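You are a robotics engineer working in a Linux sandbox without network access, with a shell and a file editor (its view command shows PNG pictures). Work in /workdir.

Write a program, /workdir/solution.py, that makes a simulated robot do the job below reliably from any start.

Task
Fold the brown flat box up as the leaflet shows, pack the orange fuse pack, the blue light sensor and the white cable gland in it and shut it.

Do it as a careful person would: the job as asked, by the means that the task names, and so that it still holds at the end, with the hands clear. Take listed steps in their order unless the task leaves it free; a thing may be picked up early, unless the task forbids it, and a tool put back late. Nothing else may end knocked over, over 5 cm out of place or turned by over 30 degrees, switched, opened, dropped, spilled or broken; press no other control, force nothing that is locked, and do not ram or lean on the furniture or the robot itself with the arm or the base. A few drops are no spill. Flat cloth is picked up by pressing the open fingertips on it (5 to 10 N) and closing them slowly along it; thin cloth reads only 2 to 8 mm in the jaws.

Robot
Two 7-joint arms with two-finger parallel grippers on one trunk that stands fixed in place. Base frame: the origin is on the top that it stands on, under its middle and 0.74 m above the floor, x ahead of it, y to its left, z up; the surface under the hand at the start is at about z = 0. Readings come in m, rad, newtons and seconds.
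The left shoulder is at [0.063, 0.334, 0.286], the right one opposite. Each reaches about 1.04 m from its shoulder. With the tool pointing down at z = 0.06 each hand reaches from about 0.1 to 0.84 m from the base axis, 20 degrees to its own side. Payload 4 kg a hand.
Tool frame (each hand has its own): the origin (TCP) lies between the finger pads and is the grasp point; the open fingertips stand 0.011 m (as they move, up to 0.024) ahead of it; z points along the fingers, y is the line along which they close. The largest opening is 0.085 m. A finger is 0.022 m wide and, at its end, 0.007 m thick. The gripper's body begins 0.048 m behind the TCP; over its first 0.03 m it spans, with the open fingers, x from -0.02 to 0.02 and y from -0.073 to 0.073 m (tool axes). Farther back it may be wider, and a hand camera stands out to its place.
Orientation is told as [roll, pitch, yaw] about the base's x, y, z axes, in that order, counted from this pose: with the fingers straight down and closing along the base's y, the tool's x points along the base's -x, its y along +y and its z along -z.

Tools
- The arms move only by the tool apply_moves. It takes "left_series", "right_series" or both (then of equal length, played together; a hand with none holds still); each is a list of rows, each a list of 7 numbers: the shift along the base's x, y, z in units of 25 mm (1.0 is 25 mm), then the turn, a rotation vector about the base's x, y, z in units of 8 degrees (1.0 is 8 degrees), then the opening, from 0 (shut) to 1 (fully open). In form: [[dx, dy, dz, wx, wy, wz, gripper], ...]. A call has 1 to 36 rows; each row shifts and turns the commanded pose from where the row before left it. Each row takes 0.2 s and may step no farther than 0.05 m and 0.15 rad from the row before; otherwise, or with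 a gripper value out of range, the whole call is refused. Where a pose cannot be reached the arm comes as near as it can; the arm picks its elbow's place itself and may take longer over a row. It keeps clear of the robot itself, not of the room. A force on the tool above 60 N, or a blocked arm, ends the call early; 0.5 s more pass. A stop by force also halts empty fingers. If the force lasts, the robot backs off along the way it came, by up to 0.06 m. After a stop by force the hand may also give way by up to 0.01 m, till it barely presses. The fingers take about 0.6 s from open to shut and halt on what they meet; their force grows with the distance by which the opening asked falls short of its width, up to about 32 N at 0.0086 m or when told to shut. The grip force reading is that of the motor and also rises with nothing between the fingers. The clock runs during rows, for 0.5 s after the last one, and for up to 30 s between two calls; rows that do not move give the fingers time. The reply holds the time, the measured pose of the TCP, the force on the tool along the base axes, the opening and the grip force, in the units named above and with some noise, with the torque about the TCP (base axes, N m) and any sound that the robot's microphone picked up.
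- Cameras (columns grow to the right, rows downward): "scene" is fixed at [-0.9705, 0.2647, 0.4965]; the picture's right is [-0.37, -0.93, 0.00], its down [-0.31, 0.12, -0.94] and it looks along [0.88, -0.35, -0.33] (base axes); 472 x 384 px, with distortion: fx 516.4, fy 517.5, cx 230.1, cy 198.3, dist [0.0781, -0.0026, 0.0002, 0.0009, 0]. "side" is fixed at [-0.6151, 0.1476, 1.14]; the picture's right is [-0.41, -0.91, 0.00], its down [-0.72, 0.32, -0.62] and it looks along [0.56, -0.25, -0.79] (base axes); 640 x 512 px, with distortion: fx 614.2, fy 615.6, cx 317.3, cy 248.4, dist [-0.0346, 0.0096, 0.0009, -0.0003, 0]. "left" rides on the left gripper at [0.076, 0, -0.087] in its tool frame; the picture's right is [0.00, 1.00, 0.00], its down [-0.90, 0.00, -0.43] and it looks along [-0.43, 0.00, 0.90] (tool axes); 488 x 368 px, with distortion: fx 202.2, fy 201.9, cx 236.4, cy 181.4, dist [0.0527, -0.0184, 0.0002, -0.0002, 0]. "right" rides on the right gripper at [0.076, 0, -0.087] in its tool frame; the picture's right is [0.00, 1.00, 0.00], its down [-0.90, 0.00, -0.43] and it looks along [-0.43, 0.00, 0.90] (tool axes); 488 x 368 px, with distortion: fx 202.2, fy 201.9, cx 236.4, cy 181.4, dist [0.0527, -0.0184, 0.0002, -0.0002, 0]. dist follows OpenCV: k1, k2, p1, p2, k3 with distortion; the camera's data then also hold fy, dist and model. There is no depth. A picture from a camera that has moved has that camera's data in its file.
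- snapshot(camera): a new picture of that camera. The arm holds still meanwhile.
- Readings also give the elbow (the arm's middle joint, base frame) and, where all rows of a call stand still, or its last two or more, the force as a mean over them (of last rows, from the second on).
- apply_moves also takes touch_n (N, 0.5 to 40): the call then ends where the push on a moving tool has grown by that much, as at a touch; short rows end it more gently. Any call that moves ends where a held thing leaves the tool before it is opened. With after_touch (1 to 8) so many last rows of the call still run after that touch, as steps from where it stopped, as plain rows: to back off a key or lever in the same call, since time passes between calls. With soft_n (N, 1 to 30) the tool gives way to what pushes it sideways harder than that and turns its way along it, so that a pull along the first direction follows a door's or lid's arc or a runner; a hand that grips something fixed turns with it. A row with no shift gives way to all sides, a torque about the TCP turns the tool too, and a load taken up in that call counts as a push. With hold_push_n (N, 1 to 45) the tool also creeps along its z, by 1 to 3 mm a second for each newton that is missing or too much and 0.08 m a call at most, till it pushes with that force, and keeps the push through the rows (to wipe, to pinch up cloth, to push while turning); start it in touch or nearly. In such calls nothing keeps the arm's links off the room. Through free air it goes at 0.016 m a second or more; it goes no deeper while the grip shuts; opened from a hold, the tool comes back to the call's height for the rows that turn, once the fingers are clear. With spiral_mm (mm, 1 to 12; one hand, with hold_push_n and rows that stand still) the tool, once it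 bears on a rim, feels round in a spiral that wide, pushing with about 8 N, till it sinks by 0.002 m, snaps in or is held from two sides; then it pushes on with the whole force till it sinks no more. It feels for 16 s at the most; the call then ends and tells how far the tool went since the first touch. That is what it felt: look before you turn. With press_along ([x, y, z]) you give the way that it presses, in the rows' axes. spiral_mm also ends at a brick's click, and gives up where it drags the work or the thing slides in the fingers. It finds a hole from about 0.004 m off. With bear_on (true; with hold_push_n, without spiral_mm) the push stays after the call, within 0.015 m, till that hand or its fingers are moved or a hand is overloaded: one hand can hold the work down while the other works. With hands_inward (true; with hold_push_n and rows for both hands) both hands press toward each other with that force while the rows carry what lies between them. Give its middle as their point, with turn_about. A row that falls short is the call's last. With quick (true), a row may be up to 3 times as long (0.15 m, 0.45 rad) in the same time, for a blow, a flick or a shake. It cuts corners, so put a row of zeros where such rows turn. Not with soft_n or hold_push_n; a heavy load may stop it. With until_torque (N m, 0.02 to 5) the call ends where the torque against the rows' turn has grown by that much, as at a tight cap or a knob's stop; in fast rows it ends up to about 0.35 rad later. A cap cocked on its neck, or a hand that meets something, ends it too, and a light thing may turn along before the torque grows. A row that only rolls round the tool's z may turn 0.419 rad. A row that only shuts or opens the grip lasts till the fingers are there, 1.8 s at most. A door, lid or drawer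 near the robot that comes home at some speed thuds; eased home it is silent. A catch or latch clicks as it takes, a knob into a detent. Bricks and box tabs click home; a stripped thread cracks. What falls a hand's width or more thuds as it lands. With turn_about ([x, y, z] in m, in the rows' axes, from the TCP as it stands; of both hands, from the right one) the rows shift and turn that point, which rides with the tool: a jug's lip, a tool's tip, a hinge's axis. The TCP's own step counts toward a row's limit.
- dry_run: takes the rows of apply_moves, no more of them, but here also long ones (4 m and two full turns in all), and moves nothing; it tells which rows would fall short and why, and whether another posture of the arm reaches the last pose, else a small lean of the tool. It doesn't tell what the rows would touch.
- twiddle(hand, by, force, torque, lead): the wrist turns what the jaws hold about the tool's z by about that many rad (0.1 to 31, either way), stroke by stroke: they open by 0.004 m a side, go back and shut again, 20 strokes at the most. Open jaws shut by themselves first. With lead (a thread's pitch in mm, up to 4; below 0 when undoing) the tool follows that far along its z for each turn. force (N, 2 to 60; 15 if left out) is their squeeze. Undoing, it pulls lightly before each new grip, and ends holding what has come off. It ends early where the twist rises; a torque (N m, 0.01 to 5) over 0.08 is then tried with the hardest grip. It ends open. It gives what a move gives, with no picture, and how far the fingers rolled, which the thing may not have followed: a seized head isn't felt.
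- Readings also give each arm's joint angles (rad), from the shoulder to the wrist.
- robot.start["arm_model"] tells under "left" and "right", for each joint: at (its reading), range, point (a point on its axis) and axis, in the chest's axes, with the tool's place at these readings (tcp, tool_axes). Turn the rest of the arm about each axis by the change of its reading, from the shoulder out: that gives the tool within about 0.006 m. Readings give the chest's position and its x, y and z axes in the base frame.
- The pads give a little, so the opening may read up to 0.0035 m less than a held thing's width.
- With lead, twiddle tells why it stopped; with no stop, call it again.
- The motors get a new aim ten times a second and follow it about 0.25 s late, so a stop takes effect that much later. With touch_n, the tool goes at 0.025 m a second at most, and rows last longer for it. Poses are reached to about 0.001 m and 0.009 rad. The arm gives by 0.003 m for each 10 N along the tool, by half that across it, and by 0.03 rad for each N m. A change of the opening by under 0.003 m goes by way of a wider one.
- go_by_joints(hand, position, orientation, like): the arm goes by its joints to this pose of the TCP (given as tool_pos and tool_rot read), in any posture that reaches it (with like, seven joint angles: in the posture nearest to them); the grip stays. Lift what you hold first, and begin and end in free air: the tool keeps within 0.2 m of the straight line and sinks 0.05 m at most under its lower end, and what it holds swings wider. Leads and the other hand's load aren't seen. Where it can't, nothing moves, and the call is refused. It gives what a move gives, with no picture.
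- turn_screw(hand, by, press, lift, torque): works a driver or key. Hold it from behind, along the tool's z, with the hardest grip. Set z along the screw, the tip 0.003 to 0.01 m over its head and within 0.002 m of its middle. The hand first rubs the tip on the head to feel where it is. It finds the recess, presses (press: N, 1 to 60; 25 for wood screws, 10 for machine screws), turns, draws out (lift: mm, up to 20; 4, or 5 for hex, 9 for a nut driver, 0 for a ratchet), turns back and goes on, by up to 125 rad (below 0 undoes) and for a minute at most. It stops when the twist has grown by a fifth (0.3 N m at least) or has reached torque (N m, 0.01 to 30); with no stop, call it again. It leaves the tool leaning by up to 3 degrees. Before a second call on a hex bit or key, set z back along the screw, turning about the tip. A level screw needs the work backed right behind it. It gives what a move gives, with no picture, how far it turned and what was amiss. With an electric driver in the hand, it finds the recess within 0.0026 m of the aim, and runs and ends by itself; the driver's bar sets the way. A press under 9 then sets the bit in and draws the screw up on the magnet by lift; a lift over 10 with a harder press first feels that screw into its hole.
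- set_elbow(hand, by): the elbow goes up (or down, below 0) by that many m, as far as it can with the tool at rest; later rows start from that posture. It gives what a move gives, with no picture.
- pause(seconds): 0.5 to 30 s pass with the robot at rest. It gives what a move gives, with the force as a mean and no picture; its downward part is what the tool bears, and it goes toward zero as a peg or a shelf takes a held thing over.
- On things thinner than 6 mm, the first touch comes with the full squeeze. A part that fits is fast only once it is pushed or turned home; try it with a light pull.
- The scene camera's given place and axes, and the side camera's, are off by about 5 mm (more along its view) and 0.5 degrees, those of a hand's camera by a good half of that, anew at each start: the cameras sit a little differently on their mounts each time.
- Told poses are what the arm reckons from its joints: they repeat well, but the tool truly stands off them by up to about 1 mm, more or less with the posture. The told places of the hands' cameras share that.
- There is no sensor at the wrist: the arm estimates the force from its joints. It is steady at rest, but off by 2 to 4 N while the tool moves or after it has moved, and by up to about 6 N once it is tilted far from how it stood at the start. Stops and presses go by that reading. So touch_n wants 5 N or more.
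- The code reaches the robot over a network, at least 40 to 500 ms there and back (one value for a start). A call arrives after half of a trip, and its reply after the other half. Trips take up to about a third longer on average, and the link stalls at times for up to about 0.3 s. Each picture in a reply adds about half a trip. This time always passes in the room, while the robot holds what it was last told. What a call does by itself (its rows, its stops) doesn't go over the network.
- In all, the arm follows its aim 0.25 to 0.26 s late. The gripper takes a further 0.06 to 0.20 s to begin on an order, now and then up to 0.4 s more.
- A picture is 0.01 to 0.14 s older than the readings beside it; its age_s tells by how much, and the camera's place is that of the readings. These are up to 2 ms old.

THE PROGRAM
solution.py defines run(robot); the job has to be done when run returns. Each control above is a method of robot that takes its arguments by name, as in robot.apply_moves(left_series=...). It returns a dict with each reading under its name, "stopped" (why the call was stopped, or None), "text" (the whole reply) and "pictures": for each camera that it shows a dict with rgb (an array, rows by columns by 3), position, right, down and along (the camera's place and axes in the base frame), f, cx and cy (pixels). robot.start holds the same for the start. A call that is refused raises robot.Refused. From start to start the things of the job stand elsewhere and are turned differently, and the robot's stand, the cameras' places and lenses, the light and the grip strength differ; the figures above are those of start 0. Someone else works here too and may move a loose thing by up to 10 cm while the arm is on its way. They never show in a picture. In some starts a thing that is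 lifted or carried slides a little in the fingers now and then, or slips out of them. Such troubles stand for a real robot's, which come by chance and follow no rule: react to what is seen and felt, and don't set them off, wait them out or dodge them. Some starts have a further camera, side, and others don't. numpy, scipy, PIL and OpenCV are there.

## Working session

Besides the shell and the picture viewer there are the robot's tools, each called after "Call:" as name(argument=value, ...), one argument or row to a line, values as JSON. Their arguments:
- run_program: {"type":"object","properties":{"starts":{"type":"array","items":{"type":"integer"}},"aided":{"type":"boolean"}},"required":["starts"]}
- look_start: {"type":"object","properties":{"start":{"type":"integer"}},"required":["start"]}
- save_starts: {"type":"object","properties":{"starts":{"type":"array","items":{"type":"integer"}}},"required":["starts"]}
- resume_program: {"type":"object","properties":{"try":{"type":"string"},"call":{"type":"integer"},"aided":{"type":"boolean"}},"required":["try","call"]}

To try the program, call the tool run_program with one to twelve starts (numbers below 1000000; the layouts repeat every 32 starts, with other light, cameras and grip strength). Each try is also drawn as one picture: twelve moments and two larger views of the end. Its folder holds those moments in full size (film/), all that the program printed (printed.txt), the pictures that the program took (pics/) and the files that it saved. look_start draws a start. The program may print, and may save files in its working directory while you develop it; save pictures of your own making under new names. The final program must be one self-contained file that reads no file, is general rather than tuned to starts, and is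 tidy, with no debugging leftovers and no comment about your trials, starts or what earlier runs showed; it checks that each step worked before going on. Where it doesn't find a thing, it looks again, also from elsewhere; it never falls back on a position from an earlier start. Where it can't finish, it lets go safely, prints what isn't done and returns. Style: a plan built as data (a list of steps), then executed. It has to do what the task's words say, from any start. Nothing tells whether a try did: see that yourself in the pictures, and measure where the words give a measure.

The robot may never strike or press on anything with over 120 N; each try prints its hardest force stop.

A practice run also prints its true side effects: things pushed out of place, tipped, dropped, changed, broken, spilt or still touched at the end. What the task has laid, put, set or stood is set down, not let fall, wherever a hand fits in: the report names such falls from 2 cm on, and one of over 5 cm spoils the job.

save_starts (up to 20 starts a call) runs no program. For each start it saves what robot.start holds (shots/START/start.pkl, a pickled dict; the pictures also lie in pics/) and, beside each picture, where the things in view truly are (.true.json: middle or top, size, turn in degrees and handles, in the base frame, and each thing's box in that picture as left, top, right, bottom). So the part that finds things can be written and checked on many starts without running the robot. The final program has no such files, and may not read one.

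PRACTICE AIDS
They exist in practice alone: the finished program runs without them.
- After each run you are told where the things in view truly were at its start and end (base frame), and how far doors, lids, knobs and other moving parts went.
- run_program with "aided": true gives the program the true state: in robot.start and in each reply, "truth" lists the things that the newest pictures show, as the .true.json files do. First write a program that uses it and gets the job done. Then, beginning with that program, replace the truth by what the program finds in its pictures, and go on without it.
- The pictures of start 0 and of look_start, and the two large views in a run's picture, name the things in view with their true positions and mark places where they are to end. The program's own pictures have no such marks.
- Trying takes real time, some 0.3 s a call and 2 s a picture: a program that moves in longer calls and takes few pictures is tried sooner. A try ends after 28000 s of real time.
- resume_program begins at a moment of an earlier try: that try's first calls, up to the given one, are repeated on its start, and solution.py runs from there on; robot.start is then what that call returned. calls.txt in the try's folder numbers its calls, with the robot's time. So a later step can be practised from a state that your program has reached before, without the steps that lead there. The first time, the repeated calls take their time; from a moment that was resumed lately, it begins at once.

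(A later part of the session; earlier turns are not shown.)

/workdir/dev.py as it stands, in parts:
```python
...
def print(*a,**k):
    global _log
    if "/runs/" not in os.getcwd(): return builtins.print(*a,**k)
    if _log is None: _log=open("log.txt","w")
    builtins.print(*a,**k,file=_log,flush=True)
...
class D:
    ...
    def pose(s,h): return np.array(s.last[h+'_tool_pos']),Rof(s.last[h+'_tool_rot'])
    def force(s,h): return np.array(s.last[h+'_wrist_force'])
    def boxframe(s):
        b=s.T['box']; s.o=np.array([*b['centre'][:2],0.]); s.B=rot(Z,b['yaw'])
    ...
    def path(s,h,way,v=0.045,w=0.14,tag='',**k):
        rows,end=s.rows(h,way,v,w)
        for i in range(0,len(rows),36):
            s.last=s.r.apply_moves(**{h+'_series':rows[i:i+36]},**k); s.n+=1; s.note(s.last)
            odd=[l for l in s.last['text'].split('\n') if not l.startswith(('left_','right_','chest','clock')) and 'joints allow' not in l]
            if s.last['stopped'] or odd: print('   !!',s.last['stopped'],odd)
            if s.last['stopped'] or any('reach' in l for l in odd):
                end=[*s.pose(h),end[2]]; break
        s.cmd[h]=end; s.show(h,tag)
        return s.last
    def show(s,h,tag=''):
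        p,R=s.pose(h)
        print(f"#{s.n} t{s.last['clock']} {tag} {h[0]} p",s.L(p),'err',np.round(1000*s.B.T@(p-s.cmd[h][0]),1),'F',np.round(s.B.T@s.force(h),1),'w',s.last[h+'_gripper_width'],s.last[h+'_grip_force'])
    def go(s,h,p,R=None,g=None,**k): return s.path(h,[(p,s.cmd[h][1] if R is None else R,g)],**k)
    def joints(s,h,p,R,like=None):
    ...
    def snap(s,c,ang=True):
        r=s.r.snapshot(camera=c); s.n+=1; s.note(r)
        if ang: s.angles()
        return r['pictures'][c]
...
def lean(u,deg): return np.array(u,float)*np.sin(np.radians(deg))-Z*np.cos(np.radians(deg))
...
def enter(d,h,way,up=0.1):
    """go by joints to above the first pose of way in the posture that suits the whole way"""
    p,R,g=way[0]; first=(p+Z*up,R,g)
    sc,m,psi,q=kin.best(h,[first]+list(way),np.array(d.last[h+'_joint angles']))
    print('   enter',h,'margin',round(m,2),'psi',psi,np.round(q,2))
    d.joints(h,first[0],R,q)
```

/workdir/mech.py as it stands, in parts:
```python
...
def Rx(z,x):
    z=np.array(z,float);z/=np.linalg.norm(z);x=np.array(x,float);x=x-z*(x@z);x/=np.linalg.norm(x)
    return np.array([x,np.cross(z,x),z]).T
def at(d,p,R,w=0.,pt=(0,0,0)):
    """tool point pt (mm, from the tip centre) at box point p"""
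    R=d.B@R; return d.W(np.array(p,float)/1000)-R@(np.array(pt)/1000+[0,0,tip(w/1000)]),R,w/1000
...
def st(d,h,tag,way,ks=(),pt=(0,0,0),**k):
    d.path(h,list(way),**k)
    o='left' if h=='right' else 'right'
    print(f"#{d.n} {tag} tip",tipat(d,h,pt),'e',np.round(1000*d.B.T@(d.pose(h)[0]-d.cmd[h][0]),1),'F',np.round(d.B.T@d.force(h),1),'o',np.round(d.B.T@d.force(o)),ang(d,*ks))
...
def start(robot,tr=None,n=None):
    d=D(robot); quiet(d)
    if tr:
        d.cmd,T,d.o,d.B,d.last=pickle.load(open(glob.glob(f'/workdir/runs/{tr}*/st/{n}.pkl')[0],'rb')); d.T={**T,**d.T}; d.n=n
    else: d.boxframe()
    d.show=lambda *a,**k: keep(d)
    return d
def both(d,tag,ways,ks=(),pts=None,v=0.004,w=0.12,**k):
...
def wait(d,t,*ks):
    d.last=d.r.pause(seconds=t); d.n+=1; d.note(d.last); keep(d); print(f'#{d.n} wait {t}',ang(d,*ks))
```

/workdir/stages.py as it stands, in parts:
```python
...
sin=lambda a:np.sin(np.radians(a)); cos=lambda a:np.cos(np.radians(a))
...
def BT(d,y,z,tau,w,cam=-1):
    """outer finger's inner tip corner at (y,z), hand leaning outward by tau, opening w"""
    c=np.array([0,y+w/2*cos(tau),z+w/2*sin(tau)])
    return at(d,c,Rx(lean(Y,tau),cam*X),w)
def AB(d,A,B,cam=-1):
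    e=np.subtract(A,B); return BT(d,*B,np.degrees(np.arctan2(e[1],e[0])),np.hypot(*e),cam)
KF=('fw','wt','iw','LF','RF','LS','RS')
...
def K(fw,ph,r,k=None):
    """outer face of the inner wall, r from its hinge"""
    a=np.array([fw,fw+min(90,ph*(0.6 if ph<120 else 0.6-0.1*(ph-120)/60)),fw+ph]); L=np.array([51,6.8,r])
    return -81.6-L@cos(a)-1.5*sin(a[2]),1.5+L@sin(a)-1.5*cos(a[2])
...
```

```bash
cd /workdir; cat > solution.py <<'E'
import sys; sys.path.insert(0,'/workdir')
from stages import *
def run(robot):
    d=start(robot,'029',123); h='right'
    S=lambda tag,*w,v=0.006: st(d,h,tag,w,KF,v=v)
    print(d.last['right_gripper_width'],d.last['right_grip_force'],d.last['right_joint angles'])
    p,R,g=d.cmd[h]
    for k in (3,6,9,12):
        S(f'down{k}',(p+[0,0,-k/1000],R,g),v=0.002); print(d.last['right_gripper_width'],d.last['right_grip_force'])
    S('tight',(p+[0,0,-12/1000],R,0));print(d.last['right_gripper_width'],d.last['right_grip_force'])
    for k in (15,18,21):
        S(f'down{k}',(p+[0,0,-k/1000],R,0),v=0.002); print(d.last['right_gripper_width'],d.last['right_grip_force'])
    d.snap('side',0)
    S('open',(p+[0,0,0],R,0.03)); S('up',(p+[0,0,0.08],R,0.03)); d.snap('right',0)
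E
```

```text
(no output)
```

Call:
resume_program(
  try="029_start14",
  call=123,
  aided=true,
)

```text
start 14: the program ran to its end; ended at 251 s after 12 calls; force stops 0; side effects: kit box is still touched; picture: runs/030_start14/film.png
truly, at the start (base frame, m): brown flat box middle [0.325, -0.393, 0.002], turned 43.0 degrees; orange fuse pack middle [0.55, -0.58, 0.009], turned 122.0 degrees; brown flat box inside top [0.323, -0.392, 0.003], turned 43.0 degrees; blue light sensor middle [0.468, -0.624, 0.009], turned -83.0 degrees; white cable gland middle [0.588, -0.413, 0.01], turned -51.0 degrees; leaflet middle [0.51, -0.116, 0.133], turned -39.0 degrees; brown flat box front wall middle [0.397, -0.472, 0.002], turned to -0.0 degrees (shut 90.0, open 0.0); brown flat box wall top middle [0.417, -0.493, 0.002], turned to -0.0 degrees (shut 90.0, open 0.0); brown flat box inner wall middle [0.436, -0.514, 0.002], turned to -0.0 degrees (shut 90.0, open 0.0); brown flat box right front ear middle [0.487, -0.39, 0.002], turned to -0.0 degrees (shut 90.0, open 0.0); brown flat box right side middle [0.414, -0.31, 0.002], turned to 0.0 degrees (shut 90.0, open 0.0); brown flat box left front ear middle [0.308, -0.555, 0.002], turned to -0.0 degrees (shut 90.0, open 0.0); brown flat box right back ear middle [0.342, -0.232, 0.002], turned to 0.0 degrees (shut 90.0, open 0.0); brown flat box right lid wing middle [0.262, -0.161, 0.002], turned to 0.0 degrees (shut 90.0, open 0.0); brown flat box left side middle [0.235, -0.476, 0.002], turned to 0.0 degrees (shut 90.0, open 0.0); brown flat box back wall middle [0.252, -0.315, 0.002], turned to -0.0 degrees (shut 90.0, open 0.0)
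truly, at the end (base frame, m): brown flat box middle [0.326, -0.391, 0.001], turned 41.0 degrees; orange fuse pack middle [0.55, -0.58, 0.009], turned 122.0 degrees; brown flat box inside top [0.325, -0.39, 0.003], turned 41.0 degrees; blue light sensor middle [0.468, -0.624, 0.009], turned -83.0 degrees; white cable gland middle [0.588, -0.413, 0.01], turned -51.0 degrees; brown flat box right back ear middle [0.327, -0.283, 0.03], turned to 84.0 degrees (shut 90.0, open 0.0); brown flat box inner wall middle [0.384, -0.458, 0.057], turned to 66.2 degrees (shut 90.0, open 0.0); brown flat box back wall middle [0.256, -0.31, 0.002], turned to 0.2 degrees (shut 90.0, open 0.0); brown flat box right side middle [0.401, -0.326, 0.027], turned to 82.8 degrees (shut 90.0, open 0.0); brown flat box wall top middle [0.399, -0.476, 0.045], turned to 42.2 degrees (shut 90.0, open 0.0); brown flat box front wall middle [0.389, -0.465, 0.022], turned to 52.2 degrees (shut 90.0, open 0.0); brown flat box right front ear middle [0.432, -0.406, 0.03], turned to 85.8 degrees (shut 90.0, open 0.0); brown flat box left back ear middle [0.217, -0.377, 0.032], turned to 82.3 degrees (shut 90.0, open 0.0); brown flat box left front ear middle [0.324, -0.5, 0.032], turned to 83.8 degrees (shut 90.0, open 0.0); brown flat box left side middle [0.249, -0.457, 0.027], turned to 79.3 degrees (shut 90.0, open 0.0); brown flat box lid middle [0.189, -0.232, 0.002], turned to -0.2 degrees (shut 90.0, open 0.0)
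truly, parts that move: brown flat box front wall turns from 90 (shut) to 0 (open) degrees: -0 at the start, -0 to 90.6 on the way, 52.2 at the end; brown flat box wall top turns from 90 (shut) to 0 (open) degrees: -0 at the start, -0 to 113.6 on the way, 42.2 at the end; brown flat box inner wall turns from 90 (shut) to 0 (open) degrees: -0 at the start, -0 to 129 on the way, 66.2 at the end; brown flat box right front ear turns from 90 (shut) to 0 (open) degrees: -0 at the start, -0 to 96.8 on the way, 85.8 at the end; brown flat box right side turns from 90 (shut) to 0 (open) degrees: 0 at the start, 0 to 90.1 on the way, 82.8 at the end; brown flat box left front ear turns from 90 (shut) to 0 (open) degrees: -0 at the start, -0 to 102.9 on the way, 83.8 at the end; brown flat box right back ear turns from 90 (shut) to 0 (open) degrees: 0 at the start, 0 to 84.1 on the way, 84 at the end; brown flat box right lid wing turns from 90 (shut) to 0 (open) degrees: 0 at the start, 0 to 0 on the way, 0 at the end
```

```bash
cd /workdir; ./lastlog | grep -v '^    q'
```

```text
runs/030_start14
0.0093 28.3 [-0.222, 0.562, 0.185, 2.225, -0.267, 0.36, -1.803]
#124 down3 tip [ -0.5 -76.4  12.6] e [-0.6  2.4 -1.3] F [-1.1 -7.8  1. ] o [ 2.  4. 26.] LS=87.9 RS=87.9 LF=90.0 RF=90.0 fw=90.5 wt=60.8 iw=118.8 box [-1.  2.  2.] 41.0 0
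0.0093 28.1
#125 down6 tip [ -0.6 -76.4  12.2] e [-0.6  2.3  1.3] F [-2.4 -5.7  2. ] o [ 2.  4. 26.] LS=87.9 RS=87.9 LF=90.0 RF=90.0 fw=90.5 wt=61.0 iw=118.6 box [-1.  2.  1.] 41.0 0
0.0093 28.1
#126 down9 tip [ -0.5 -76.5  12.2] e [-0.6  2.3  4.3] F [-2.8 -3.4 10.8] o [ 2.  4. 26.] LS=87.9 RS=87.9 LF=89.9 RF=89.9 fw=90.4 wt=61.2 iw=118.4 box [-1.  2.  1.] 41.0 0
0.0093 28.2
#127 down12 tip [ -0.5 -76.5  12.2] e [-0.6  2.3  7.3] F [-3.3 -2.8 18. ] o [ 2.  4. 26.] LS=88.0 RS=88.0 LF=89.9 RF=89.9 fw=90.4 wt=61.5 iw=118.1 box [-1.  2.  1.] 41.0 0
0.0093 28.5
#128 tight tip [ -0.5 -76.5  12.1] e [-0.6  2.3  7.2] F [-3.5 -2.2 17.7] o [ 2.  4. 26.] LS=88.0 RS=88.0 LF=89.9 RF=89.9 fw=90.4 wt=61.7 iw=117.9 box [-1.  2.  1.] 41.0 0
0.0093 28.4
#129 down15 tip [ -0.4 -76.5  12.1] e [-0.5  2.3 10.2] F [-4.6 -3.  25.9] o [ 2.  4. 26.] LS=88.0 RS=88.0 LF=89.9 RF=89.9 fw=90.4 wt=62.3 iw=117.4 box [-1.  2.  1.] 41.0 0
0.0093 28.5
#130 down18 tip [ -0.4 -76.3  11.7] e [-0.5  2.5 12.8] F [-5.7 -2.1 32.1] o [ 2.  4. 25.] LS=88.0 RS=88.0 LF=89.8 RF=89.8 fw=90.3 wt=63.8 iw=115.9 box [-1.  2.  1.] 41.0 0
0.0093 28.9
#131 down21 tip [ -0.4 -76.5  11.1] e [-0.5  2.3 15.2] F [-6.  -1.1 34.2] o [ 2.  4. 25.] LS=88.2 RS=88.2 LF=89.8 RF=89.8 fw=90.3 wt=67.5 iw=112.5 box [-1.  2.  1.] 41.0 0
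0.0093 28.7
#133 open tip [  0.1 -72.7  17.8] e [0. 6. 0.] F [-1.2  0.1  1.6] o [ 2.  4. 26.] LS=88.0 RS=88.0 LF=89.4 RF=89.4 fw=88.2 wt=63.5 iw=93.8 box [-1.  2.  1.] 41.0 0
#134 up tip [  0.8 -73.7  98. ] e [0.7 5.  0.3] F [-0.1 -2.3  0.7] o [ 1.  4. 26.] LS=79.3 RS=82.8 LF=83.8 RF=85.8 fw=52.2 wt=42.2 iw=66.2 box [-1.  2.  1.] 41.0 0
```

```bash
cd /workdir; cat > solution.py <<'E'
import sys; sys.path.insert(0,'/workdir')
from stages import *
def run(robot):
    d=start(robot,'030',125); h='left'
    S=lambda tag,*w,v=0.006: st(d,h,tag,w,KF,v=v)
    u=np.array([0.8,0.6,0]); R=Rx(lean(-u,30),u)
    p,R0_,g=d.cmd[h]
    S('up',(d.pose(h)[0]+[0,0,0.003],R0_,g)); S('up',(d.pose(h)[0]+[0,0,0.07],R0_,g),v=0.02)
    P=lambda z: at(d,(62,-77,z),R,0,(11,0,0))
    S('over',P(75),v=0.02); d.snap('side',0)
    for z in (56,50,44,38,32,26,20):
        S(f'z{z}',P(z),v=0.002)
        if d.force(h)[2]>45: break
    d.snap('left',0)
    S('up',P(75),v=0.02)
    h='right';p,R,g=d.cmd[h]
    S('open',(p+[0,0,0],R,0.03)); S('up',(p+[0,0,0.08],R,0.03)); d.snap('right',0)
E
```

```text
(no output)
```

Call:
resume_program(
  try="030_start14",
  call=125,
  aided=true,
)

```text
start 14: the program ran to its end; ended at 262 s after 16 calls; force stops 0; side effects: none; picture: runs/031_start14/film.png
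truly, at the start (base frame, m): brown flat box middle [0.325, -0.393, 0.002], turned 43.0 degrees; orange fuse pack middle [0.55, -0.58, 0.009], turned 122.0 degrees; brown flat box inside top [0.323, -0.392, 0.003], turned 43.0 degrees; blue light sensor middle [0.468, -0.624, 0.009], turned -83.0 degrees; white cable gland middle [0.588, -0.413, 0.01], turned -51.0 degrees; leaflet middle [0.51, -0.116, 0.133], turned -39.0 degrees; brown flat box front wall middle [0.397, -0.472, 0.002], turned to -0.0 degrees (shut 90.0, open 0.0); brown flat box wall top middle [0.417, -0.493, 0.002], turned to -0.0 degrees (shut 90.0, open 0.0); brown flat box inner wall middle [0.436, -0.514, 0.002], turned to -0.0 degrees (shut 90.0, open 0.0); brown flat box right front ear middle [0.487, -0.39, 0.002], turned to -0.0 degrees (shut 90.0, open 0.0); brown flat box right side middle [0.414, -0.31, 0.002], turned to 0.0 degrees (shut 90.0, open 0.0); brown flat box left front ear middle [0.308, -0.555, 0.002], turned to -0.0 degrees (shut 90.0, open 0.0); brown flat box right back ear middle [0.342, -0.232, 0.002], turned to 0.0 degrees (shut 90.0, open 0.0); brown flat box right lid wing middle [0.262, -0.161, 0.002], turned to 0.0 degrees (shut 90.0, open 0.0); brown flat box left side middle [0.235, -0.476, 0.002], turned to 0.0 degrees (shut 90.0, open 0.0); brown flat box back wall middle [0.252, -0.315, 0.002], turned to -0.0 degrees (shut 90.0, open 0.0)
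truly, at the end (base frame, m): brown flat box middle [0.315, -0.392, 0.002], turned 26.0 degrees; orange fuse pack middle [0.55, -0.58, 0.009], turned 122.0 degrees; brown flat box inside top [0.314, -0.391, 0.003], turned 26.0 degrees; blue light sensor middle [0.468, -0.624, 0.009], turned -83.0 degrees; white cable gland middle [0.588, -0.413, 0.01], turned -51.0 degrees; brown flat box inner wall middle [0.354, -0.471, 0.056], turned to 67.8 degrees (shut 90.0, open 0.0); brown flat box right front ear middle [0.414, -0.432, 0.03], turned to 86.1 degrees (shut 90.0, open 0.0); brown flat box wall top middle [0.365, -0.493, 0.045], turned to 42.1 degrees (shut 90.0, open 0.0); brown flat box right side middle [0.404, -0.348, 0.027], turned to 82.9 degrees (shut 90.0, open 0.0); brown flat box front wall middle [0.358, -0.479, 0.022], turned to 52.0 degrees (shut 90.0, open 0.0); brown flat box left front ear middle [0.286, -0.497, 0.032], turned to 84.7 degrees (shut 90.0, open 0.0); brown flat box right back ear middle [0.342, -0.288, 0.031], turned to 83.9 degrees (shut 90.0, open 0.0); brown flat box left side middle [0.224, -0.437, 0.027], turned to 80.5 degrees (shut 90.0, open 0.0); brown flat box left back ear middle [0.213, -0.351, 0.032], turned to 81.9 degrees (shut 90.0, open 0.0); brown flat box back wall middle [0.267, -0.296, 0.002], turned to -0.5 degrees (shut 90.0, open 0.0); brown flat box right lid wing middle [0.32, -0.152, 0.002], turned to 1.3 degrees (shut 90.0, open 0.0)
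truly, parts that move: brown flat box front wall turns from 90 (shut) to 0 (open) degrees: -0 at the start, -0 to 90.5 on the way, 52 at the end; brown flat box wall top turns from 90 (shut) to 0 (open) degrees: -0 at the start, -0 to 63.6 on the way, 42.1 at the end; brown flat box inner wall turns from 90 (shut) to 0 (open) degrees: -0 at the start, -0 to 119.3 on the way, 67.8 at the end; brown flat box right front ear turns from 90 (shut) to 0 (open) degrees: -0 at the start, -0 to 90 on the way, 86.1 at the end; brown flat box right side turns from 90 (shut) to 0 (open) degrees: 0 at the start, 0 to 88.1 on the way, 82.9 at the end; brown flat box left front ear turns from 90 (shut) to 0 (open) degrees: -0 at the start, -0 to 90 on the way, 84.7 at the end; brown flat box right back ear turns from 90 (shut) to 0 (open) degrees: 0 at the start, 0 to 84 on the way, 83.9 at the end; brown flat box right lid wing turns from 90 (shut) to 0 (open) degrees: 0 at the start, 0 to 1.3 on the way, 1.3 at the end
```

```bash
cd /workdir; ./lastlog | grep -v '^    q'
```

```text
runs/031_start14
#126 up tip [30.2 36.  10.2] e [-0.3 -0.2 -0.6] F [ 1.   0.4 -0.9] o [-1. -3.  3.] LS=87.9 RS=88.0 LF=89.9 RF=89.9 fw=90.4 wt=61.1 iw=118.4 box [-0.  4.  2.] 41.0 0
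#127 up tip [30.4 35.9 79.9] e [ 0.2 -0.1 -0.3] F [1.4 0.1 0.8] o [ 0. -2.  5.] LS=88.0 RS=88.0 LF=89.9 RF=89.9 fw=90.4 wt=61.3 iw=118.3 box [-0.  6.  2.] 41.0 0
#128 over tip [ 54.4 -82.3  80.7] e [0.  0.4 0.2] F [-1.6  3.2  0.2] o [-2. -4.  2.] LS=88.0 RS=88.0 LF=89.9 RF=89.9 fw=90.4 wt=61.7 iw=117.9 box [-0.  4.  2.] 41.0 0
#130 z56 tip [ 53.7 -82.7  61.3] e [-0.7  0.1 -0.2] F [0.2 0.7 0.4] o [-1. -3.  6.] LS=88.0 RS=88.0 LF=89.9 RF=89.9 fw=90.4 wt=62.4 iw=117.3 box [-1.  5.  2.] 41.0 0
#131 z50 tip [ 54.4 -84.1  59.1] e [ 0.1 -1.2  3.5] F [-0.1 -0.   3.9] o [-0. -4.  6.] LS=88.0 RS=88.0 LF=89.9 RF=89.9 fw=90.4 wt=62.5 iw=117.2 box [-1.  5.  2.] 41.0 0
#132 z44 tip [ 54.3 -85.9  57.4] e [ 0.  -2.9  7.8] F [-0.3 -0.4  7.7] o [-0. -3.  4.] LS=88.1 RS=88.1 LF=89.9 RF=89.9 fw=90.4 wt=62.7 iw=117.0 box [-1.  5.  2.] 41.0 0
#133 z38 tip [ 54.2 -87.8  53.5] e [-0.1 -4.6  9.8] F [-1.2 -4.   7.3] o [-1.  1.  7.] LS=88.1 RS=88.1 LF=89.9 RF=89.9 fw=90.4 wt=62.8 iw=116.9 box [-1.  6.  2.] 41.0 0
#134 z32 tip [ 54.3 -87.6  52.2] e [-0.  -4.5 14.5] F [ 0.8 -0.7 12.8] o [-0. -1.  6.] LS=88.1 RS=88.1 LF=89.8 RF=89.8 fw=90.3 wt=63.0 iw=116.7 box [-1.  6.  2.] 41.0 0
#135 z26 tip [ 54.1 -89.3  50.4] e [-0.1 -6.1 18.6] F [ 0.3 -5.8 14.5] o [-0.  0.  5.] LS=88.1 RS=88.1 LF=89.9 RF=89.9 fw=90.4 wt=63.1 iw=116.6 box [-1.  6.  2.] 41.0 0
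#136 z20 tip [ 54.1 -89.8  50. ] e [-0.1 -6.6 24.2] F [ 1.9  0.6 20.6] o [-1.  1.  4.] LS=88.1 RS=88.1 LF=89.8 RF=89.8 fw=90.3 wt=63.3 iw=116.4 box [-1.  6.  2.] 41.0 0
#138 up tip [ 55.3 -82.9  80.7] e [ 0.8 -0.2  0.2] F [ 0.9  1.8 -0.9] o [-2. -4.  3.] LS=88.1 RS=88.1 LF=89.8 RF=89.8 fw=90.3 wt=63.6 iw=116.2 box [-2.  4.  2.] 41.0 0
#139 open tip [  0.4 -73.8  11.7] e [0.2 4.7 0. ] F [-0.9 -3.8  2.2] o [ 2.  3. -1.] LS=87.9 RS=87.9 LF=89.4 RF=89.4 fw=88.0 wt=61.7 iw=92.8 box [-1. -4.  2.] 41.0 0
#140 up tip [ -0.1 -74.2  93.6] e [-0.1  4.4  1.9] F [-4.6 -1.7  7.6] o [ 2. -1. -5.] LS=84.0 RS=85.1 LF=85.0 RF=87.0 fw=57.6 wt=42.4 iw=69.3 box [-10.   9.   2.] 26.0 1
```

```bash
cd /workdir; cat >> stages.py <<'E'
def roll(d,h='right',cam=-1,r=40,f=88,give=4):
    S=lambda tag,*w,v=0.006: st(d,h,tag,w,KF,v=v)
    T=lambda *a: BT(d,*a,cam)
    Bf=lambda f,rb: (-81.6-rb*cos(f)-1.5*sin(f)+give,1.5+rb*sin(f)-1.5*cos(f))
    F0=d.force(h)
    for f_,ph,rb in ((f,66,44),(f,80,42),(f,92,39),(f,105,35),(f,118,31),(f,130,27),(f,145,22),(f,160,19),(90,175,17)):
        S(str(ph),AB(d,K(f_,ph,r),Bf(f_,rb),cam))
        if np.linalg.norm(d.force(h)-F0)>40: d.snap('side',0); return
    S('pinch',T(-78,16,0,0)); wait(d,2,*KF); print(d.last['right_gripper_width']); d.snap('side',0)
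    S('rel',T(-92,16,0,28),T(-92,80,0,28),v=0.02); d.snap('side',0); d.snap('right',0)
E
cat > solution.py <<'E'
import sys; sys.path.insert(0,'/workdir')
from stages import *
def run(robot):
    d=start(robot,'029',111); roll(d,give=6)
E
```

```text
(no output)
```

Call:
resume_program(
  try="029_start14",
  call=111,
  aided=true,
)

```text
start 14: the program ran to its end; ended at 241 s after 15 calls; force stops 0; side effects: kit box right back ear is still touched; picture: runs/032_start14/film.png
truly, at the start (base frame, m): brown flat box middle [0.325, -0.393, 0.002], turned 43.0 degrees; orange fuse pack middle [0.55, -0.58, 0.009], turned 122.0 degrees; brown flat box inside top [0.323, -0.392, 0.003], turned 43.0 degrees; blue light sensor middle [0.468, -0.624, 0.009], turned -83.0 degrees; white cable gland middle [0.588, -0.413, 0.01], turned -51.0 degrees; leaflet middle [0.51, -0.116, 0.133], turned -39.0 degrees; brown flat box front wall middle [0.397, -0.472, 0.002], turned to -0.0 degrees (shut 90.0, open 0.0); brown flat box wall top middle [0.417, -0.493, 0.002], turned to -0.0 degrees (shut 90.0, open 0.0); brown flat box inner wall middle [0.436, -0.514, 0.002], turned to -0.0 degrees (shut 90.0, open 0.0); brown flat box right front ear middle [0.487, -0.39, 0.002], turned to -0.0 degrees (shut 90.0, open 0.0); brown flat box right side middle [0.414, -0.31, 0.002], turned to 0.0 degrees (shut 90.0, open 0.0); brown flat box left front ear middle [0.308, -0.555, 0.002], turned to -0.0 degrees (shut 90.0, open 0.0); brown flat box right back ear middle [0.342, -0.232, 0.002], turned to 0.0 degrees (shut 90.0, open 0.0); brown flat box right lid wing middle [0.262, -0.161, 0.002], turned to 0.0 degrees (shut 90.0, open 0.0);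 brown flat box left side middle [0.235, -0.476, 0.002], turned to 0.0 degrees (shut 90.0, open 0.0); brown flat box back wall middle [0.252, -0.315, 0.002], turned to -0.0 degrees (shut 90.0, open 0.0)
truly, at the end (base frame, m): brown flat box middle [0.336, -0.4, 0.002], turned 41.0 degrees; orange fuse pack middle [0.55, -0.58, 0.009], turned 122.0 degrees; brown flat box inside top [0.335, -0.398, 0.003], turned 41.0 degrees; blue light sensor middle [0.468, -0.624, 0.009], turned -83.0 degrees; white cable gland middle [0.588, -0.413, 0.01], turned -51.0 degrees; brown flat box right back ear middle [0.331, -0.29, 0.027], turned to 76.6 degrees (shut 90.0, open 0.0); brown flat box inner wall middle [0.393, -0.465, 0.058], turned to 39.4 degrees (shut 90.0, open 0.0); brown flat box back wall middle [0.265, -0.319, 0.002], turned to 0.0 degrees (shut 90.0, open 0.0); brown flat box wall top middle [0.41, -0.483, 0.045], turned to 65.6 degrees (shut 90.0, open 0.0); brown flat box front wall middle [0.4, -0.473, 0.022], turned to 51.5 degrees (shut 90.0, open 0.0); brown flat box right side middle [0.408, -0.336, 0.027], turned to 89.4 degrees (shut 90.0, open 0.0); brown flat box left front ear middle [0.334, -0.509, 0.032], turned to 84.8 degrees (shut 90.0, open 0.0); brown flat box right front ear middle [0.439, -0.415, 0.027], turned to 86.9 degrees (shut 90.0, open 0.0); brown flat box left back ear middle [0.226, -0.387, 0.032], turned to 81.9 degrees (shut 90.0, open 0.0); brown flat box left side middle [0.259, -0.467, 0.027], turned to 78.2 degrees (shut 90.0, open 0.0); brown flat box lid middle [0.197, -0.243, 0.002], turned to -0.0 degrees (shut 90.0, open 0.0)
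truly, parts that move: brown flat box front wall turns from 90 (shut) to 0 (open) degrees: -0 at the start, -0 to 91.2 on the way, 51.5 at the end; brown flat box wall top turns from 90 (shut) to 0 (open) degrees: -0 at the start, -0 to 113.6 on the way, 65.6 at the end; brown flat box inner wall turns from 90 (shut) to 0 (open) degrees: -0 at the start, -0 to 68.2 on the way, 39.4 at the end; brown flat box right front ear turns from 90 (shut) to 0 (open) degrees: -0 at the start, -0 to 101.9 on the way, 86.9 at the end; brown flat box right side turns from 90 (shut) to 0 (open) degrees: 0 at the start, 0 to 91.2 on the way, 89.4 at the end; brown flat box left front ear turns from 90 (shut) to 0 (open) degrees: -0 at the start, -0 to 108.5 on the way, 84.8 at the end; brown flat box right back ear turns from 90 (shut) to 0 (open) degrees: 0 at the start, 0 to 84.1 on the way, 76.6 at the end; brown flat box right lid wing turns from 90 (shut) to 0 (open) degrees: 0 at the start, 0 to 0 on the way, 0 at the end
```

```bash
cd /workdir; ./lastlog | grep -v '^    q'
```

```text
runs/032_start14
#112 66 tip [  0.3 -62.3  61.7] e [ 0.3 -0.8  0.5] F [-1.2 -2.6  1.1] o [ 2.  3. 26.] LS=78.1 RS=82.5 LF=104.6 RF=98.5 fw=90.8 wt=58.2 iw=1.0 box [-0.  1.  1.] 41.0 0
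#113 80 tip [  0.6 -59.7  56.4] e [ 0.5 -0.3  0.8] F [ 1.2 -3.6  3.4] o [ 2.  3. 26.] LS=80.9 RS=83.9 LF=106.4 RF=100.2 fw=90.7 wt=65.9 iw=3.2 box [-0.  1.  1.] 41.0 0
#114 92 tip [  0.2 -60.   51.5] e [ 0.2 -1.8  2.2] F [-0.7 -3.6  5.6] o [ 2.  3. 25.] LS=83.8 RS=85.0 LF=108.5 RF=101.9 fw=91.2 wt=69.5 iw=10.8 box [-0.  1.  1.] 41.0 0
   !! stopped in row 2 (right hand): the held thing left the tool; the commanded pose is now the measured one [stopped in row 2 (right hand): the held thing left the tool; the commanded pose is now the measured one]
#115 105 tip [ -0.  -59.8  45.9] e [0. 0. 0.] F [-1.  -2.5  3.8] o [0. 2. 0.] LS=88.8 RS=88.7 LF=104.3 RF=101.6 fw=90.3 wt=84.1 iw=8.6 box [-0.  3.  2.] 41.0 0
#116 118 tip [ -0.  -60.   38.2] e [ 0.  -0.8  2.4] F [0.5 0.1 9.9] o [-0.  1.  1.] LS=91.6 RS=91.2 LF=100.9 RF=97.5 fw=90.7 wt=88.3 iw=20.3 box [-0.  3.  2.] 41.0 0
   !! stopped in row 1 (right hand): the held thing left the tool; the commanded pose is now the measured one [stopped in row 1 (right hand): the held thing left the tool; the commanded pose is now the measured one]
#117 130 tip [  0.4 -63.9  32.5] e [0. 0. 0.] F [-0.5 -0.9  2.2] o [0. 1. 0.] LS=90.2 RS=90.4 LF=91.1 RF=92.1 fw=90.4 wt=97.2 iw=27.8 box [-0.  1.  2.] 41.0 0
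#118 145 tip [  0.8 -69.   27.1] e [ 0.7 -4.2  4.1] F [-1.3 -5.2 11.1] o [0. 1. 1.] LS=90.2 RS=90.4 LF=90.4 RF=91.4 fw=90.5 wt=98.5 iw=48.8 box [-0.  1.  2.] 41.0 0
#119 160 tip [  1.  -70.1  25. ] e [ 0.9 -1.9  6.2] F [-1.9 -1.7 18.9] o [0. 1. 0.] LS=90.2 RS=90.4 LF=90.5 RF=91.0 fw=90.5 wt=97.1 iw=60.1 box [-0.  4.  2.] 41.0 0
   !! None [right hand out of reach, approached as far as the arm can: row 2 (row 2: joint 4 at its end (1 is at the shoulder); short by 0.002 m and 0.087 rad)]
#120 175 tip [  1.  -71.5  27. ] e [0. 0. 0.] F [-3.  -1.1 29.5] o [1. 1. 0.] LS=90.1 RS=90.4 LF=91.0 RF=91.3 fw=90.5 wt=96.5 iw=61.0 box [-0.  4.  2.] 41.0 0
#121 pinch tip [  1.1 -73.9  23.5] e [1.2 4.4 7.6] F [-0.7  9.5 45.1] o [1. 1. 0.] LS=89.6 RS=89.6 LF=89.5 RF=89.5 fw=88.8 wt=94.0 iw=66.7 box [-1.  1.  2.] 41.0 0
#122 wait 2 LS=89.6 RS=89.6 LF=89.5 RF=89.5 fw=88.8 wt=93.1 iw=68.1 box [0. 0. 2.] 41.0 0
0.0195
#124 rel tip [ -1.1 -78.2  70.5] e [-1.   0.8 -9.6] F [-0.9 -0.8  1.5] o [-0.  0.  2.] LS=78.3 RS=89.4 LF=84.9 RF=86.9 fw=51.7 wt=65.7 iw=39.4 box [  0. -11.   2.] 41.0 0
```

```bash
cd /workdir; python3 - <<'E'
s=open('dev.py').read()
s=s.replace("""                end=[*s.pose(h),end[2]]; break
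""","""                end=[*s.pose(h),end[2]]
                if s.last['stopped']:
                    for g in s.cmd: s.cmd[g][:2]=s.pose(g)
                if 'left the tool' in (s.last['stopped'] or '') and len(way)==1:
                    s.cmd[h]=end; return s.path(h,way,v,w,tag,**k)
                break
""")
open('dev.py','w').write(s)
E
cat >> stages.py <<'E'
def roll2(d,h='right',cam=-1,r=42,f=90,give=4):
    def S(tag,*w,v=0.006): st(d,h,tag,w,KF,v=v); print('      w',d.last[h+'_gripper_width'],d.last[h+'_grip_force'],d.last[h+'_joint angles'][3])
    T=lambda *a: BT(d,*a,cam)
    F0=d.force(h)
    for ph,zb in ((62,46),(80,42),(95,38),(110,32),(125,24),(140,16)):
        S(str(ph),AB(d,K(f,ph,r),(-83+give,zb),cam))
        if np.linalg.norm(d.force(h)-F0)>40: d.snap('side',0); return
    S('down',T(-81,7,0,36))
    for w in (28,20,12,0): S(f'pinch{w}',T(-81+(2 if w==0 else 0),7,0,w))
    wait(d,2,*KF); d.snap('side',0)
    S('rel',T(-92,7,0,28));S('up',T(-92,80,0,28),v=0.02); d.snap('side',0); d.snap('right',0)
E
cat > solution.py <<'E'
import sys; sys.path.insert(0,'/workdir')
from stages import *
def run(robot):
    d=start(robot,'029',111); roll2(d,give=5)
E
```

```text
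(no output)
```

Call:
resume_program(
  try="029_start14",
  call=111,
  aided=true,
)

```text
start 14: the program ran to its end; ended at 245 s after 20 calls; force stops 0; side effects: kit box is still touched; picture: runs/033_start14/film.png
truly, at the start (base frame, m): brown flat box middle [0.325, -0.393, 0.002], turned 43.0 degrees; orange fuse pack middle [0.55, -0.58, 0.009], turned 122.0 degrees; brown flat box inside top [0.323, -0.392, 0.003], turned 43.0 degrees; blue light sensor middle [0.468, -0.624, 0.009], turned -83.0 degrees; white cable gland middle [0.588, -0.413, 0.01], turned -51.0 degrees; leaflet middle [0.51, -0.116, 0.133], turned -39.0 degrees; brown flat box front wall middle [0.397, -0.472, 0.002], turned to -0.0 degrees (shut 90.0, open 0.0); brown flat box wall top middle [0.417, -0.493, 0.002], turned to -0.0 degrees (shut 90.0, open 0.0); brown flat box inner wall middle [0.436, -0.514, 0.002], turned to -0.0 degrees (shut 90.0, open 0.0); brown flat box right front ear middle [0.487, -0.39, 0.002], turned to -0.0 degrees (shut 90.0, open 0.0); brown flat box right side middle [0.414, -0.31, 0.002], turned to 0.0 degrees (shut 90.0, open 0.0); brown flat box left front ear middle [0.308, -0.555, 0.002], turned to -0.0 degrees (shut 90.0, open 0.0); brown flat box right back ear middle [0.342, -0.232, 0.002], turned to 0.0 degrees (shut 90.0, open 0.0); brown flat box right lid wing middle [0.262, -0.161, 0.002], turned to 0.0 degrees (shut 90.0, open 0.0); brown flat box left side middle [0.235, -0.476, 0.002], turned to 0.0 degrees (shut 90.0, open 0.0); brown flat box back wall middle [0.252, -0.315, 0.002], turned to -0.0 degrees (shut 90.0, open 0.0)
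truly, at the end (base frame, m): brown flat box middle [0.328, -0.393, 0.002], turned 41.0 degrees; orange fuse pack middle [0.55, -0.58, 0.009], turned 122.0 degrees; brown flat box inside top [0.327, -0.391, 0.003], turned 41.0 degrees; blue light sensor middle [0.468, -0.624, 0.009], turned -83.0 degrees; white cable gland middle [0.588, -0.413, 0.01], turned -51.0 degrees; brown flat box right back ear middle [0.327, -0.286, 0.028], turned to 83.9 degrees (shut 90.0, open 0.0); brown flat box wall top middle [0.38, -0.452, 0.053], turned to 80.5 degrees (shut 90.0, open 0.0); brown flat box back wall middle [0.258, -0.312, 0.002], turned to 0.0 degrees (shut 90.0, open 0.0); brown flat box inner wall middle [0.377, -0.449, 0.029], turned to 98.6 degrees (shut 90.0, open 0.0); brown flat box front wall middle [0.382, -0.455, 0.027], turned to 89.5 degrees (shut 90.0, open 0.0); brown flat box right side middle [0.401, -0.329, 0.027], turned to 88.7 degrees (shut 90.0, open 0.0); brown flat box right front ear middle [0.431, -0.407, 0.028], turned to 89.6 degrees (shut 90.0, open 0.0); brown flat box left front ear middle [0.328, -0.496, 0.028], turned to 89.6 degrees (shut 90.0, open 0.0); brown flat box left back ear middle [0.222, -0.376, 0.028], turned to 81.9 degrees (shut 90.0, open 0.0); brown flat box left side middle [0.255, -0.456, 0.027], turned to 88.7 degrees (shut 90.0, open 0.0); brown flat box lid middle [0.191, -0.235, 0.002], turned to -0.0 degrees (shut 90.0, open 0.0)
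truly, parts that move: brown flat box front wall turns from 90 (shut) to 0 (open) degrees: -0 at the start, -0 to 91.5 on the way, 89.5 at the end; brown flat box wall top turns from 90 (shut) to 0 (open) degrees: -0 at the start, -0 to 97.7 on the way, 80.5 at the end; brown flat box inner wall turns from 90 (shut) to 0 (open) degrees: -0 at the start, -0 to 108.2 on the way, 98.6 at the end; brown flat box right front ear turns from 90 (shut) to 0 (open) degrees: -0 at the start, -0 to 101 on the way, 89.6 at the end; brown flat box right side turns from 90 (shut) to 0 (open) degrees: 0 at the start, 0 to 90 on the way, 88.7 at the end; brown flat box left front ear turns from 90 (shut) to 0 (open) degrees: -0 at the start, -0 to 108.9 on the way, 89.6 at the end; brown flat box right back ear turns from 90 (shut) to 0 (open) degrees: 0 at the start, 0 to 84.1 on the way, 83.9 at the end; brown flat box right lid wing turns from 90 (shut) to 0 (open) degrees: 0 at the start, 0 to 0 on the way, 0 at the end
```

```bash
cd /workdir; ./lastlog | grep -v '^    q'
```

```text
runs/033_start14
#112 62 tip [  0.2 -60.7  63.2] e [ 0.3 -1.   0.7] F [-1.5 -3.9  1.3] o [ 2.  3. 26.] LS=78.1 RS=82.5 LF=106.1 RF=100.0 fw=91.5 wt=58.6 iw=0.9 box [-0.  1.  1.] 41.0 0
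      w 0.0499 1.5 1.557
#113 80 tip [  0.3 -58.6  56.2] e [ 0.2 -1.8  2.2] F [-1.4 -4.9  3.4] o [ 2.  3. 26.] LS=80.4 RS=83.5 LF=107.7 RF=100.8 fw=91.4 wt=62.4 iw=7.8 box [-0.  1.  1.] 41.0 0
      w 0.0493 0.9 1.763
   !! stopped in row 2 (right hand): the held thing left the tool; the commanded pose is now the measured one [stopped in row 2 (right hand): the held thing left the tool; the commanded pose is now the measured one]
#115 95 tip [  0.1 -57.   46.2] e [ 0.  -0.9  0.3] F [ 0.3 -3.   3.9] o [1. 1. 1.] LS=87.6 RS=87.7 LF=108.9 RF=101.0 fw=90.8 wt=80.9 iw=8.0 box [-0.  3.  2.] 41.0 0
      w 0.0467 1.3 1.923
   !! stopped in row 2 (right hand): the held thing left the tool; the commanded pose is now the measured one [stopped in row 2 (right hand): the held thing left the tool; the commanded pose is now the measured one]
#117 110 tip [  0.5 -57.6  39.8] e [ 0.4 -1.   2.5] F [ 0.9 -1.1  7.3] o [ 1.  1. -0.] LS=91.5 RS=89.5 LF=103.2 RF=93.5 fw=90.1 wt=91.5 iw=10.2 box [-1.  3.  2.] 41.0 0
      w 0.0448 1.8 2.019
   !! stopped in row 2 (right hand): the held thing left the tool; the commanded pose is now the measured one [stopped in row 2 (right hand): the held thing left the tool; the commanded pose is now the measured one]
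#119 125 tip [  0.2 -60.4  28.8] e [ 0.1 -1.3  1. ] F [ 1.8 -1.9  4.2] o [1. 1. 0.] LS=89.8 RS=89.8 LF=89.8 RF=89.8 fw=87.7 wt=95.7 iw=28.5 box [-0.  4.  2.] 41.0 0
      w 0.0397 0.6 2.068
#120 140 tip [  0.3 -63.   21.5] e [ 0.3 -0.5  2.4] F [0.3 0.5 7.3] o [ 1.  1. -0.] LS=90.0 RS=90.0 LF=89.7 RF=89.8 fw=88.4 wt=97.7 iw=45.1 box [-0.  6.  2.] 41.0 0
      w 0.0301 2.3 2.049
#121 down tip [ -0.5 -64.1   7.7] e [-0.4 -1.   0.7] F [-1.7 -2.2  3. ] o [ 1.  1. -0.] LS=90.0 RS=90.0 LF=89.5 RF=89.5 fw=88.5 wt=97.4 iw=50.0 box [-1.  2.  2.] 41.0 0
      w 0.0365 3.2 2.248
#122 pinch28 tip [  0.2 -67.2   6.4] e [ 0.2 -0.3 -0.5] F [-0.7 -1.3  0.6] o [1. 0. 0.] LS=90.0 RS=90.0 LF=89.5 RF=89.5 fw=88.8 wt=97.3 iw=62.0 box [-0.  3.  2.] 41.0 0
      w 0.0262 6.0 2.234
#123 pinch20 tip [ -0.4 -70.5   7.7] e [-0.4  0.3  0.6] F [-1.2 -1.8  3.5] o [ 1. -0.  1.] LS=89.0 RS=89.3 LF=89.5 RF=89.5 fw=88.7 wt=88.0 iw=75.3 box [-0.  1.  2.] 41.0 0
      w 0.023 14.4 2.22
#124 pinch12 tip [  0.1 -76.    7.7] e [ 0.1 -1.1  0.6] F [-0.5 -3.3  6.7] o [2. 1. 1.] LS=88.4 RS=88.4 LF=89.5 RF=89.5 fw=88.9 wt=77.8 iw=91.1 box [ 0. -1.  2.] 41.0 0
      w 0.0182 36.2 2.204
#125 pinch0 tip [ -0.2 -78.8   7.4] e [-0.2  0.3  0.7] F [-0.4  0.3  5.1] o [2. 1. 0.] LS=88.4 RS=88.4 LF=89.6 RF=89.6 fw=89.9 wt=72.0 iw=108.2 box [0. 0. 2.] 41.0 0
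      w 0.0093 18.1 2.206
#126 wait 2 LS=88.4 RS=88.4 LF=89.6 RF=89.6 fw=89.9 wt=72.8 iw=107.4 box [0. 0. 2.] 41.0 0
   !! None [heard: click, click]
#128 rel tip [ -0.3 -79.2   6.9] e [-0.2 -1.  -0.2] F [ 0.2 -2.4  1.6] o [2. 1. 0.] LS=88.7 RS=88.7 LF=89.6 RF=89.6 fw=89.5 wt=80.5 iw=98.6 box [-1. -1.  2.] 41.0 0
      w 0.0285 0.1 2.206
#129 up tip [  0.5 -78.7  79.9] e [ 0.5 -0.5 -0.2] F [-0.6 -2.8 -0.6] o [1. 0. 0.] LS=88.7 RS=88.7 LF=89.6 RF=89.6 fw=89.5 wt=80.5 iw=98.6 box [-1. -1.  2.] 41.0 0
      w 0.0285 0.1 2.15
```

```bash
cd /workdir; cat >> stages.py <<'E'
def wings(d,y=200,top=135,hold=5):
    R={'left':Rx(lean(-Y,20),-X),'right':Rx(lean(-Y,0),-X)}
    pts={'left':(11,0,0),'right':(-11,0,0)}; sg={'left':1,'right':-1}
    low={'left':7*sin(20),'right':0}; L=43.8; ks=('LW','RW','lid','bw')
    P=lambda h,r,z: at(d,(sg[h]*(92.2+r),y,z+low[h]),R[h],0,pts[h])
    S=lambda tag,*rz,v=0.004: both(d,tag,{h:[P(h,*a) for a in rz] for h in R},ks,pts,v=v)
    for h in ('right','left'): enter(d,h,[P(h,L+7,8),P(h,-20,35)])
    S('down',(L+7,60),(L+7,6),v=0.04); d.snap('left',0); d.snap('side',0)
    F0={h:d.force(h) for h in R}; dp=10
    S('low',(L+7,-2),(L-dp,-2),v=0.005)
    for i in range(3):
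        F=np.mean([sg[h]*(d.B.T@(d.force(h)-F0[h]))[0] for h in R])
        if F>23: break
        dp=min(24,dp*25/max(F,8)); S('sq',(L-dp,-2))
    A=lambda th: (L*cos(th)-dp*cos(max(0,th-10)),L*sin(th)-2-11*sin(max(0,th-10)))
    S('lift',*[A(t) for t in range(5,25,5)],v=0.003)
    S('lift',*[A(t) for t in range(25,45,5)],v=0.003)
    wait(d,2,*ks)
    S('rel',(L-8,27),(L+9,30),v=0.01)
    S('again',(L+9,1),(L-6,1),v=0.008)
    B=lambda th: (L*cos(th)-6,1+L*(sin(th)-sin(15))-max(0,th-45)/45*8)
    for h in ('left','right'):
        T=lambda tag,*rz: both(d,tag,{g:[P(g,*a) if g==h else tuple(d.cmd[g]) for a in rz] for g in R},ks,pts,v=0.005)
        T('45',B(25),B(35),B(45)); T('90',B(60),B(75),B(90)); T('120',(-14,23)); T('135',(-22,18)); T('150',(-28,13))
    wait(d,hold,*ks)
    S('rel',(0,30),(25,30),(25,90),v=0.02); d.snap('side',0); d.boxframe()
E
cat > solution.py <<'E'
import sys; sys.path.insert(0,'/workdir')
from stages import *
def run(robot):
    d=start(robot,'033',129); h='right'
    S=lambda tag,*w,v=0.006: st(d,h,tag,w,KF,v=v)
    d.go('left',d.pose('left')[0]+[0,0,0.004],v=0.01); d.go('left',d.cmd['left'][0]+[-0.05,0.1,0.12])
    d.snap('right',0); d.boxframe()
    R=Rx(-Z,-X)
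    S('over',at(d,(0,-78,70),R),v=0.02)
    for z in (52,46,41,37): S(f'z{z}',at(d,(0,-78,z),R),v=0.003)
    S('up',at(d,(0,-78,75),R,0),at(d,(0,-78,75),R,35),v=0.02)
    S('down',at(d,(0,-78,25),R,35),v=0.02); S('grip',at(d,(0,-78,25),R,0))
    p,Q,g=d.cmd[h]
    S('carry',(p+d.B@[0.03,-0.12,0.002],rot(Z,4)@Q,0),v=0.01); p,Q,g=d.cmd[h]
    S('open',(p,Q,0.035)); S('up',(p+[0,0,0.1],Q,0.035),v=0.03); d.snap('right',0); d.snap('side',0); d.boxframe()
    wings(d)
E
```

```text
(no output)
```

Call:
resume_program(
  try="033_start14",
  call=129,
  aided=true,
)

```text
start 14: the program crashed; ended at 265 s after 17 calls; force stops 0; side effects: none; picture: runs/034_start14/film.png
truly, at the start (base frame, m): brown flat box middle [0.325, -0.393, 0.002], turned 43.0 degrees; orange fuse pack middle [0.55, -0.58, 0.009], turned 122.0 degrees; brown flat box inside top [0.323, -0.392, 0.003], turned 43.0 degrees; blue light sensor middle [0.468, -0.624, 0.009], turned -83.0 degrees; white cable gland middle [0.588, -0.413, 0.01], turned -51.0 degrees; leaflet middle [0.51, -0.116, 0.133], turned -39.0 degrees; brown flat box front wall middle [0.397, -0.472, 0.002], turned to -0.0 degrees (shut 90.0, open 0.0); brown flat box wall top middle [0.417, -0.493, 0.002], turned to -0.0 degrees (shut 90.0, open 0.0); brown flat box inner wall middle [0.436, -0.514, 0.002], turned to -0.0 degrees (shut 90.0, open 0.0); brown flat box right front ear middle [0.487, -0.39, 0.002], turned to -0.0 degrees (shut 90.0, open 0.0); brown flat box right side middle [0.414, -0.31, 0.002], turned to 0.0 degrees (shut 90.0, open 0.0); brown flat box left front ear middle [0.308, -0.555, 0.002], turned to -0.0 degrees (shut 90.0, open 0.0); brown flat box right back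 ear middle [0.342, -0.232, 0.002], turned to 0.0 degrees (shut 90.0, open 0.0); brown flat box right lid wing middle [0.262, -0.161, 0.002], turned to 0.0 degrees (shut 90.0, open 0.0); brown flat box left side middle [0.235, -0.476, 0.002], turned to 0.0 degrees (shut 90.0, open 0.0); brown flat box back wall middle [0.252, -0.315, 0.002], turned to -0.0 degrees (shut 90.0, open 0.0)
truly, at the end (base frame, m): brown flat box middle [0.426, -0.469, 0.002], turned 45.0 degrees; orange fuse pack middle [0.55, -0.58, 0.009], turned 122.0 degrees; brown flat box inside top [0.425, -0.467, 0.003], turned 45.0 degrees; blue light sensor middle [0.468, -0.624, 0.009], turned -83.0 degrees; white cable gland middle [0.588, -0.413, 0.01], turned -51.0 degrees; brown flat box wall top middle [0.482, -0.524, 0.052], turned to 92.1 degrees (shut 90.0, open 0.0); brown flat box inner wall middle [0.479, -0.521, 0.027], turned to 87.1 degrees (shut 90.0, open 0.0); brown flat box front wall middle [0.484, -0.526, 0.027], turned to 89.5 degrees (shut 90.0, open 0.0); brown flat box left front ear middle [0.434, -0.572, 0.027], turned to 89.6 degrees (shut 90.0, open 0.0); brown flat box right front ear middle [0.529, -0.476, 0.027], turned to 89.6 degrees (shut 90.0, open 0.0); brown flat box lid flap middle [0.208, -0.253, 0.002], turned to 0.1 degrees (shut 90.0, open 0.0); brown flat box right lid wing middle [0.353, -0.24, 0.002], turned to 0.1 degrees (shut 90.0, open 0.0); brown flat box left side middle [0.358, -0.537, 0.027], turned to 89.5 degrees (shut 90.0, open 0.0); brown flat box right side middle [0.494, -0.4, 0.027], turned to 89.5 degrees (shut 90.0, open 0.0); brown flat box lid middle [0.277, -0.321, 0.002], turned to -0.1 degrees (shut 90.0, open 0.0); brown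 flat box right back ear middle [0.416, -0.363, 0.027], turned to 83.8 degrees (shut 90.0, open 0.0)
truly, parts that move: brown flat box front wall turns from 90 (shut) to 0 (open) degrees: -0 at the start, -0 to 91.5 on the way, 89.5 at the end; brown flat box wall top turns from 90 (shut) to 0 (open) degrees: -0 at the start, -0 to 97.7 on the way, 92.1 at the end; brown flat box inner wall turns from 90 (shut) to 0 (open) degrees: -0 at the start, -0 to 108.2 on the way, 87.1 at the end; brown flat box right front ear turns from 90 (shut) to 0 (open) degrees: -0 at the start, -0 to 101 on the way, 89.6 at the end; brown flat box right side turns from 90 (shut) to 0 (open) degrees: 0 at the start, 0 to 90 on the way, 89.5 at the end; brown flat box left front ear turns from 90 (shut) to 0 (open) degrees: -0 at the start, -0 to 108.9 on the way, 89.6 at the end; brown flat box right back ear turns from 90 (shut) to 0 (open) degrees: 0 at the start, 0 to 84.1 on the way, 83.8 at the end; brown flat box right lid wing turns from 90 (shut) to 0 (open) degrees: 0 at the start, 0 to 0.1 on the way, 0.1 at the end
Traceback (most recent call last):
  File "solution.py", line 16, in run
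    wings(d)
    ~~~~~^^^
  File "/workdir/stages.py", line 212, in wings
    for h in ('right','left'): enter(d,h,[P(h,L+7,8),P(h,-20,35)])
                               ~~~~~^^^^^^^^^^^^^^^^^^^^^^^^^^^^^^
  File "/workdir/dev.py", line 92, in enter
    d.joints(h,first[0],R,q)
    ~~~~~~~~^^^^^^^^^^^^^^^^
  File "/workdir/dev.py", line 66, in joints
    s.last=s.r.go_by_joints(hand=h,position=[float(x) for x in p],orientation=[float(x) for x in Rot.from_matrix(R@R0).as_euler('xyz')],**k); s.n+=1
           ~~~~~~~~~~~~~~~~^^^^^^^^^^^^^^^^^^^^^^^^^^^^^^^^^^^^^^^^^^^^^^^^^^^^^^^^^^^^^^^^^^^^^^^^^^^^^^^^^^^^^^^^^^^^^^^^^^^^^^^^^^^^^^^^^
Refused: it found no way there; nothing moved
```

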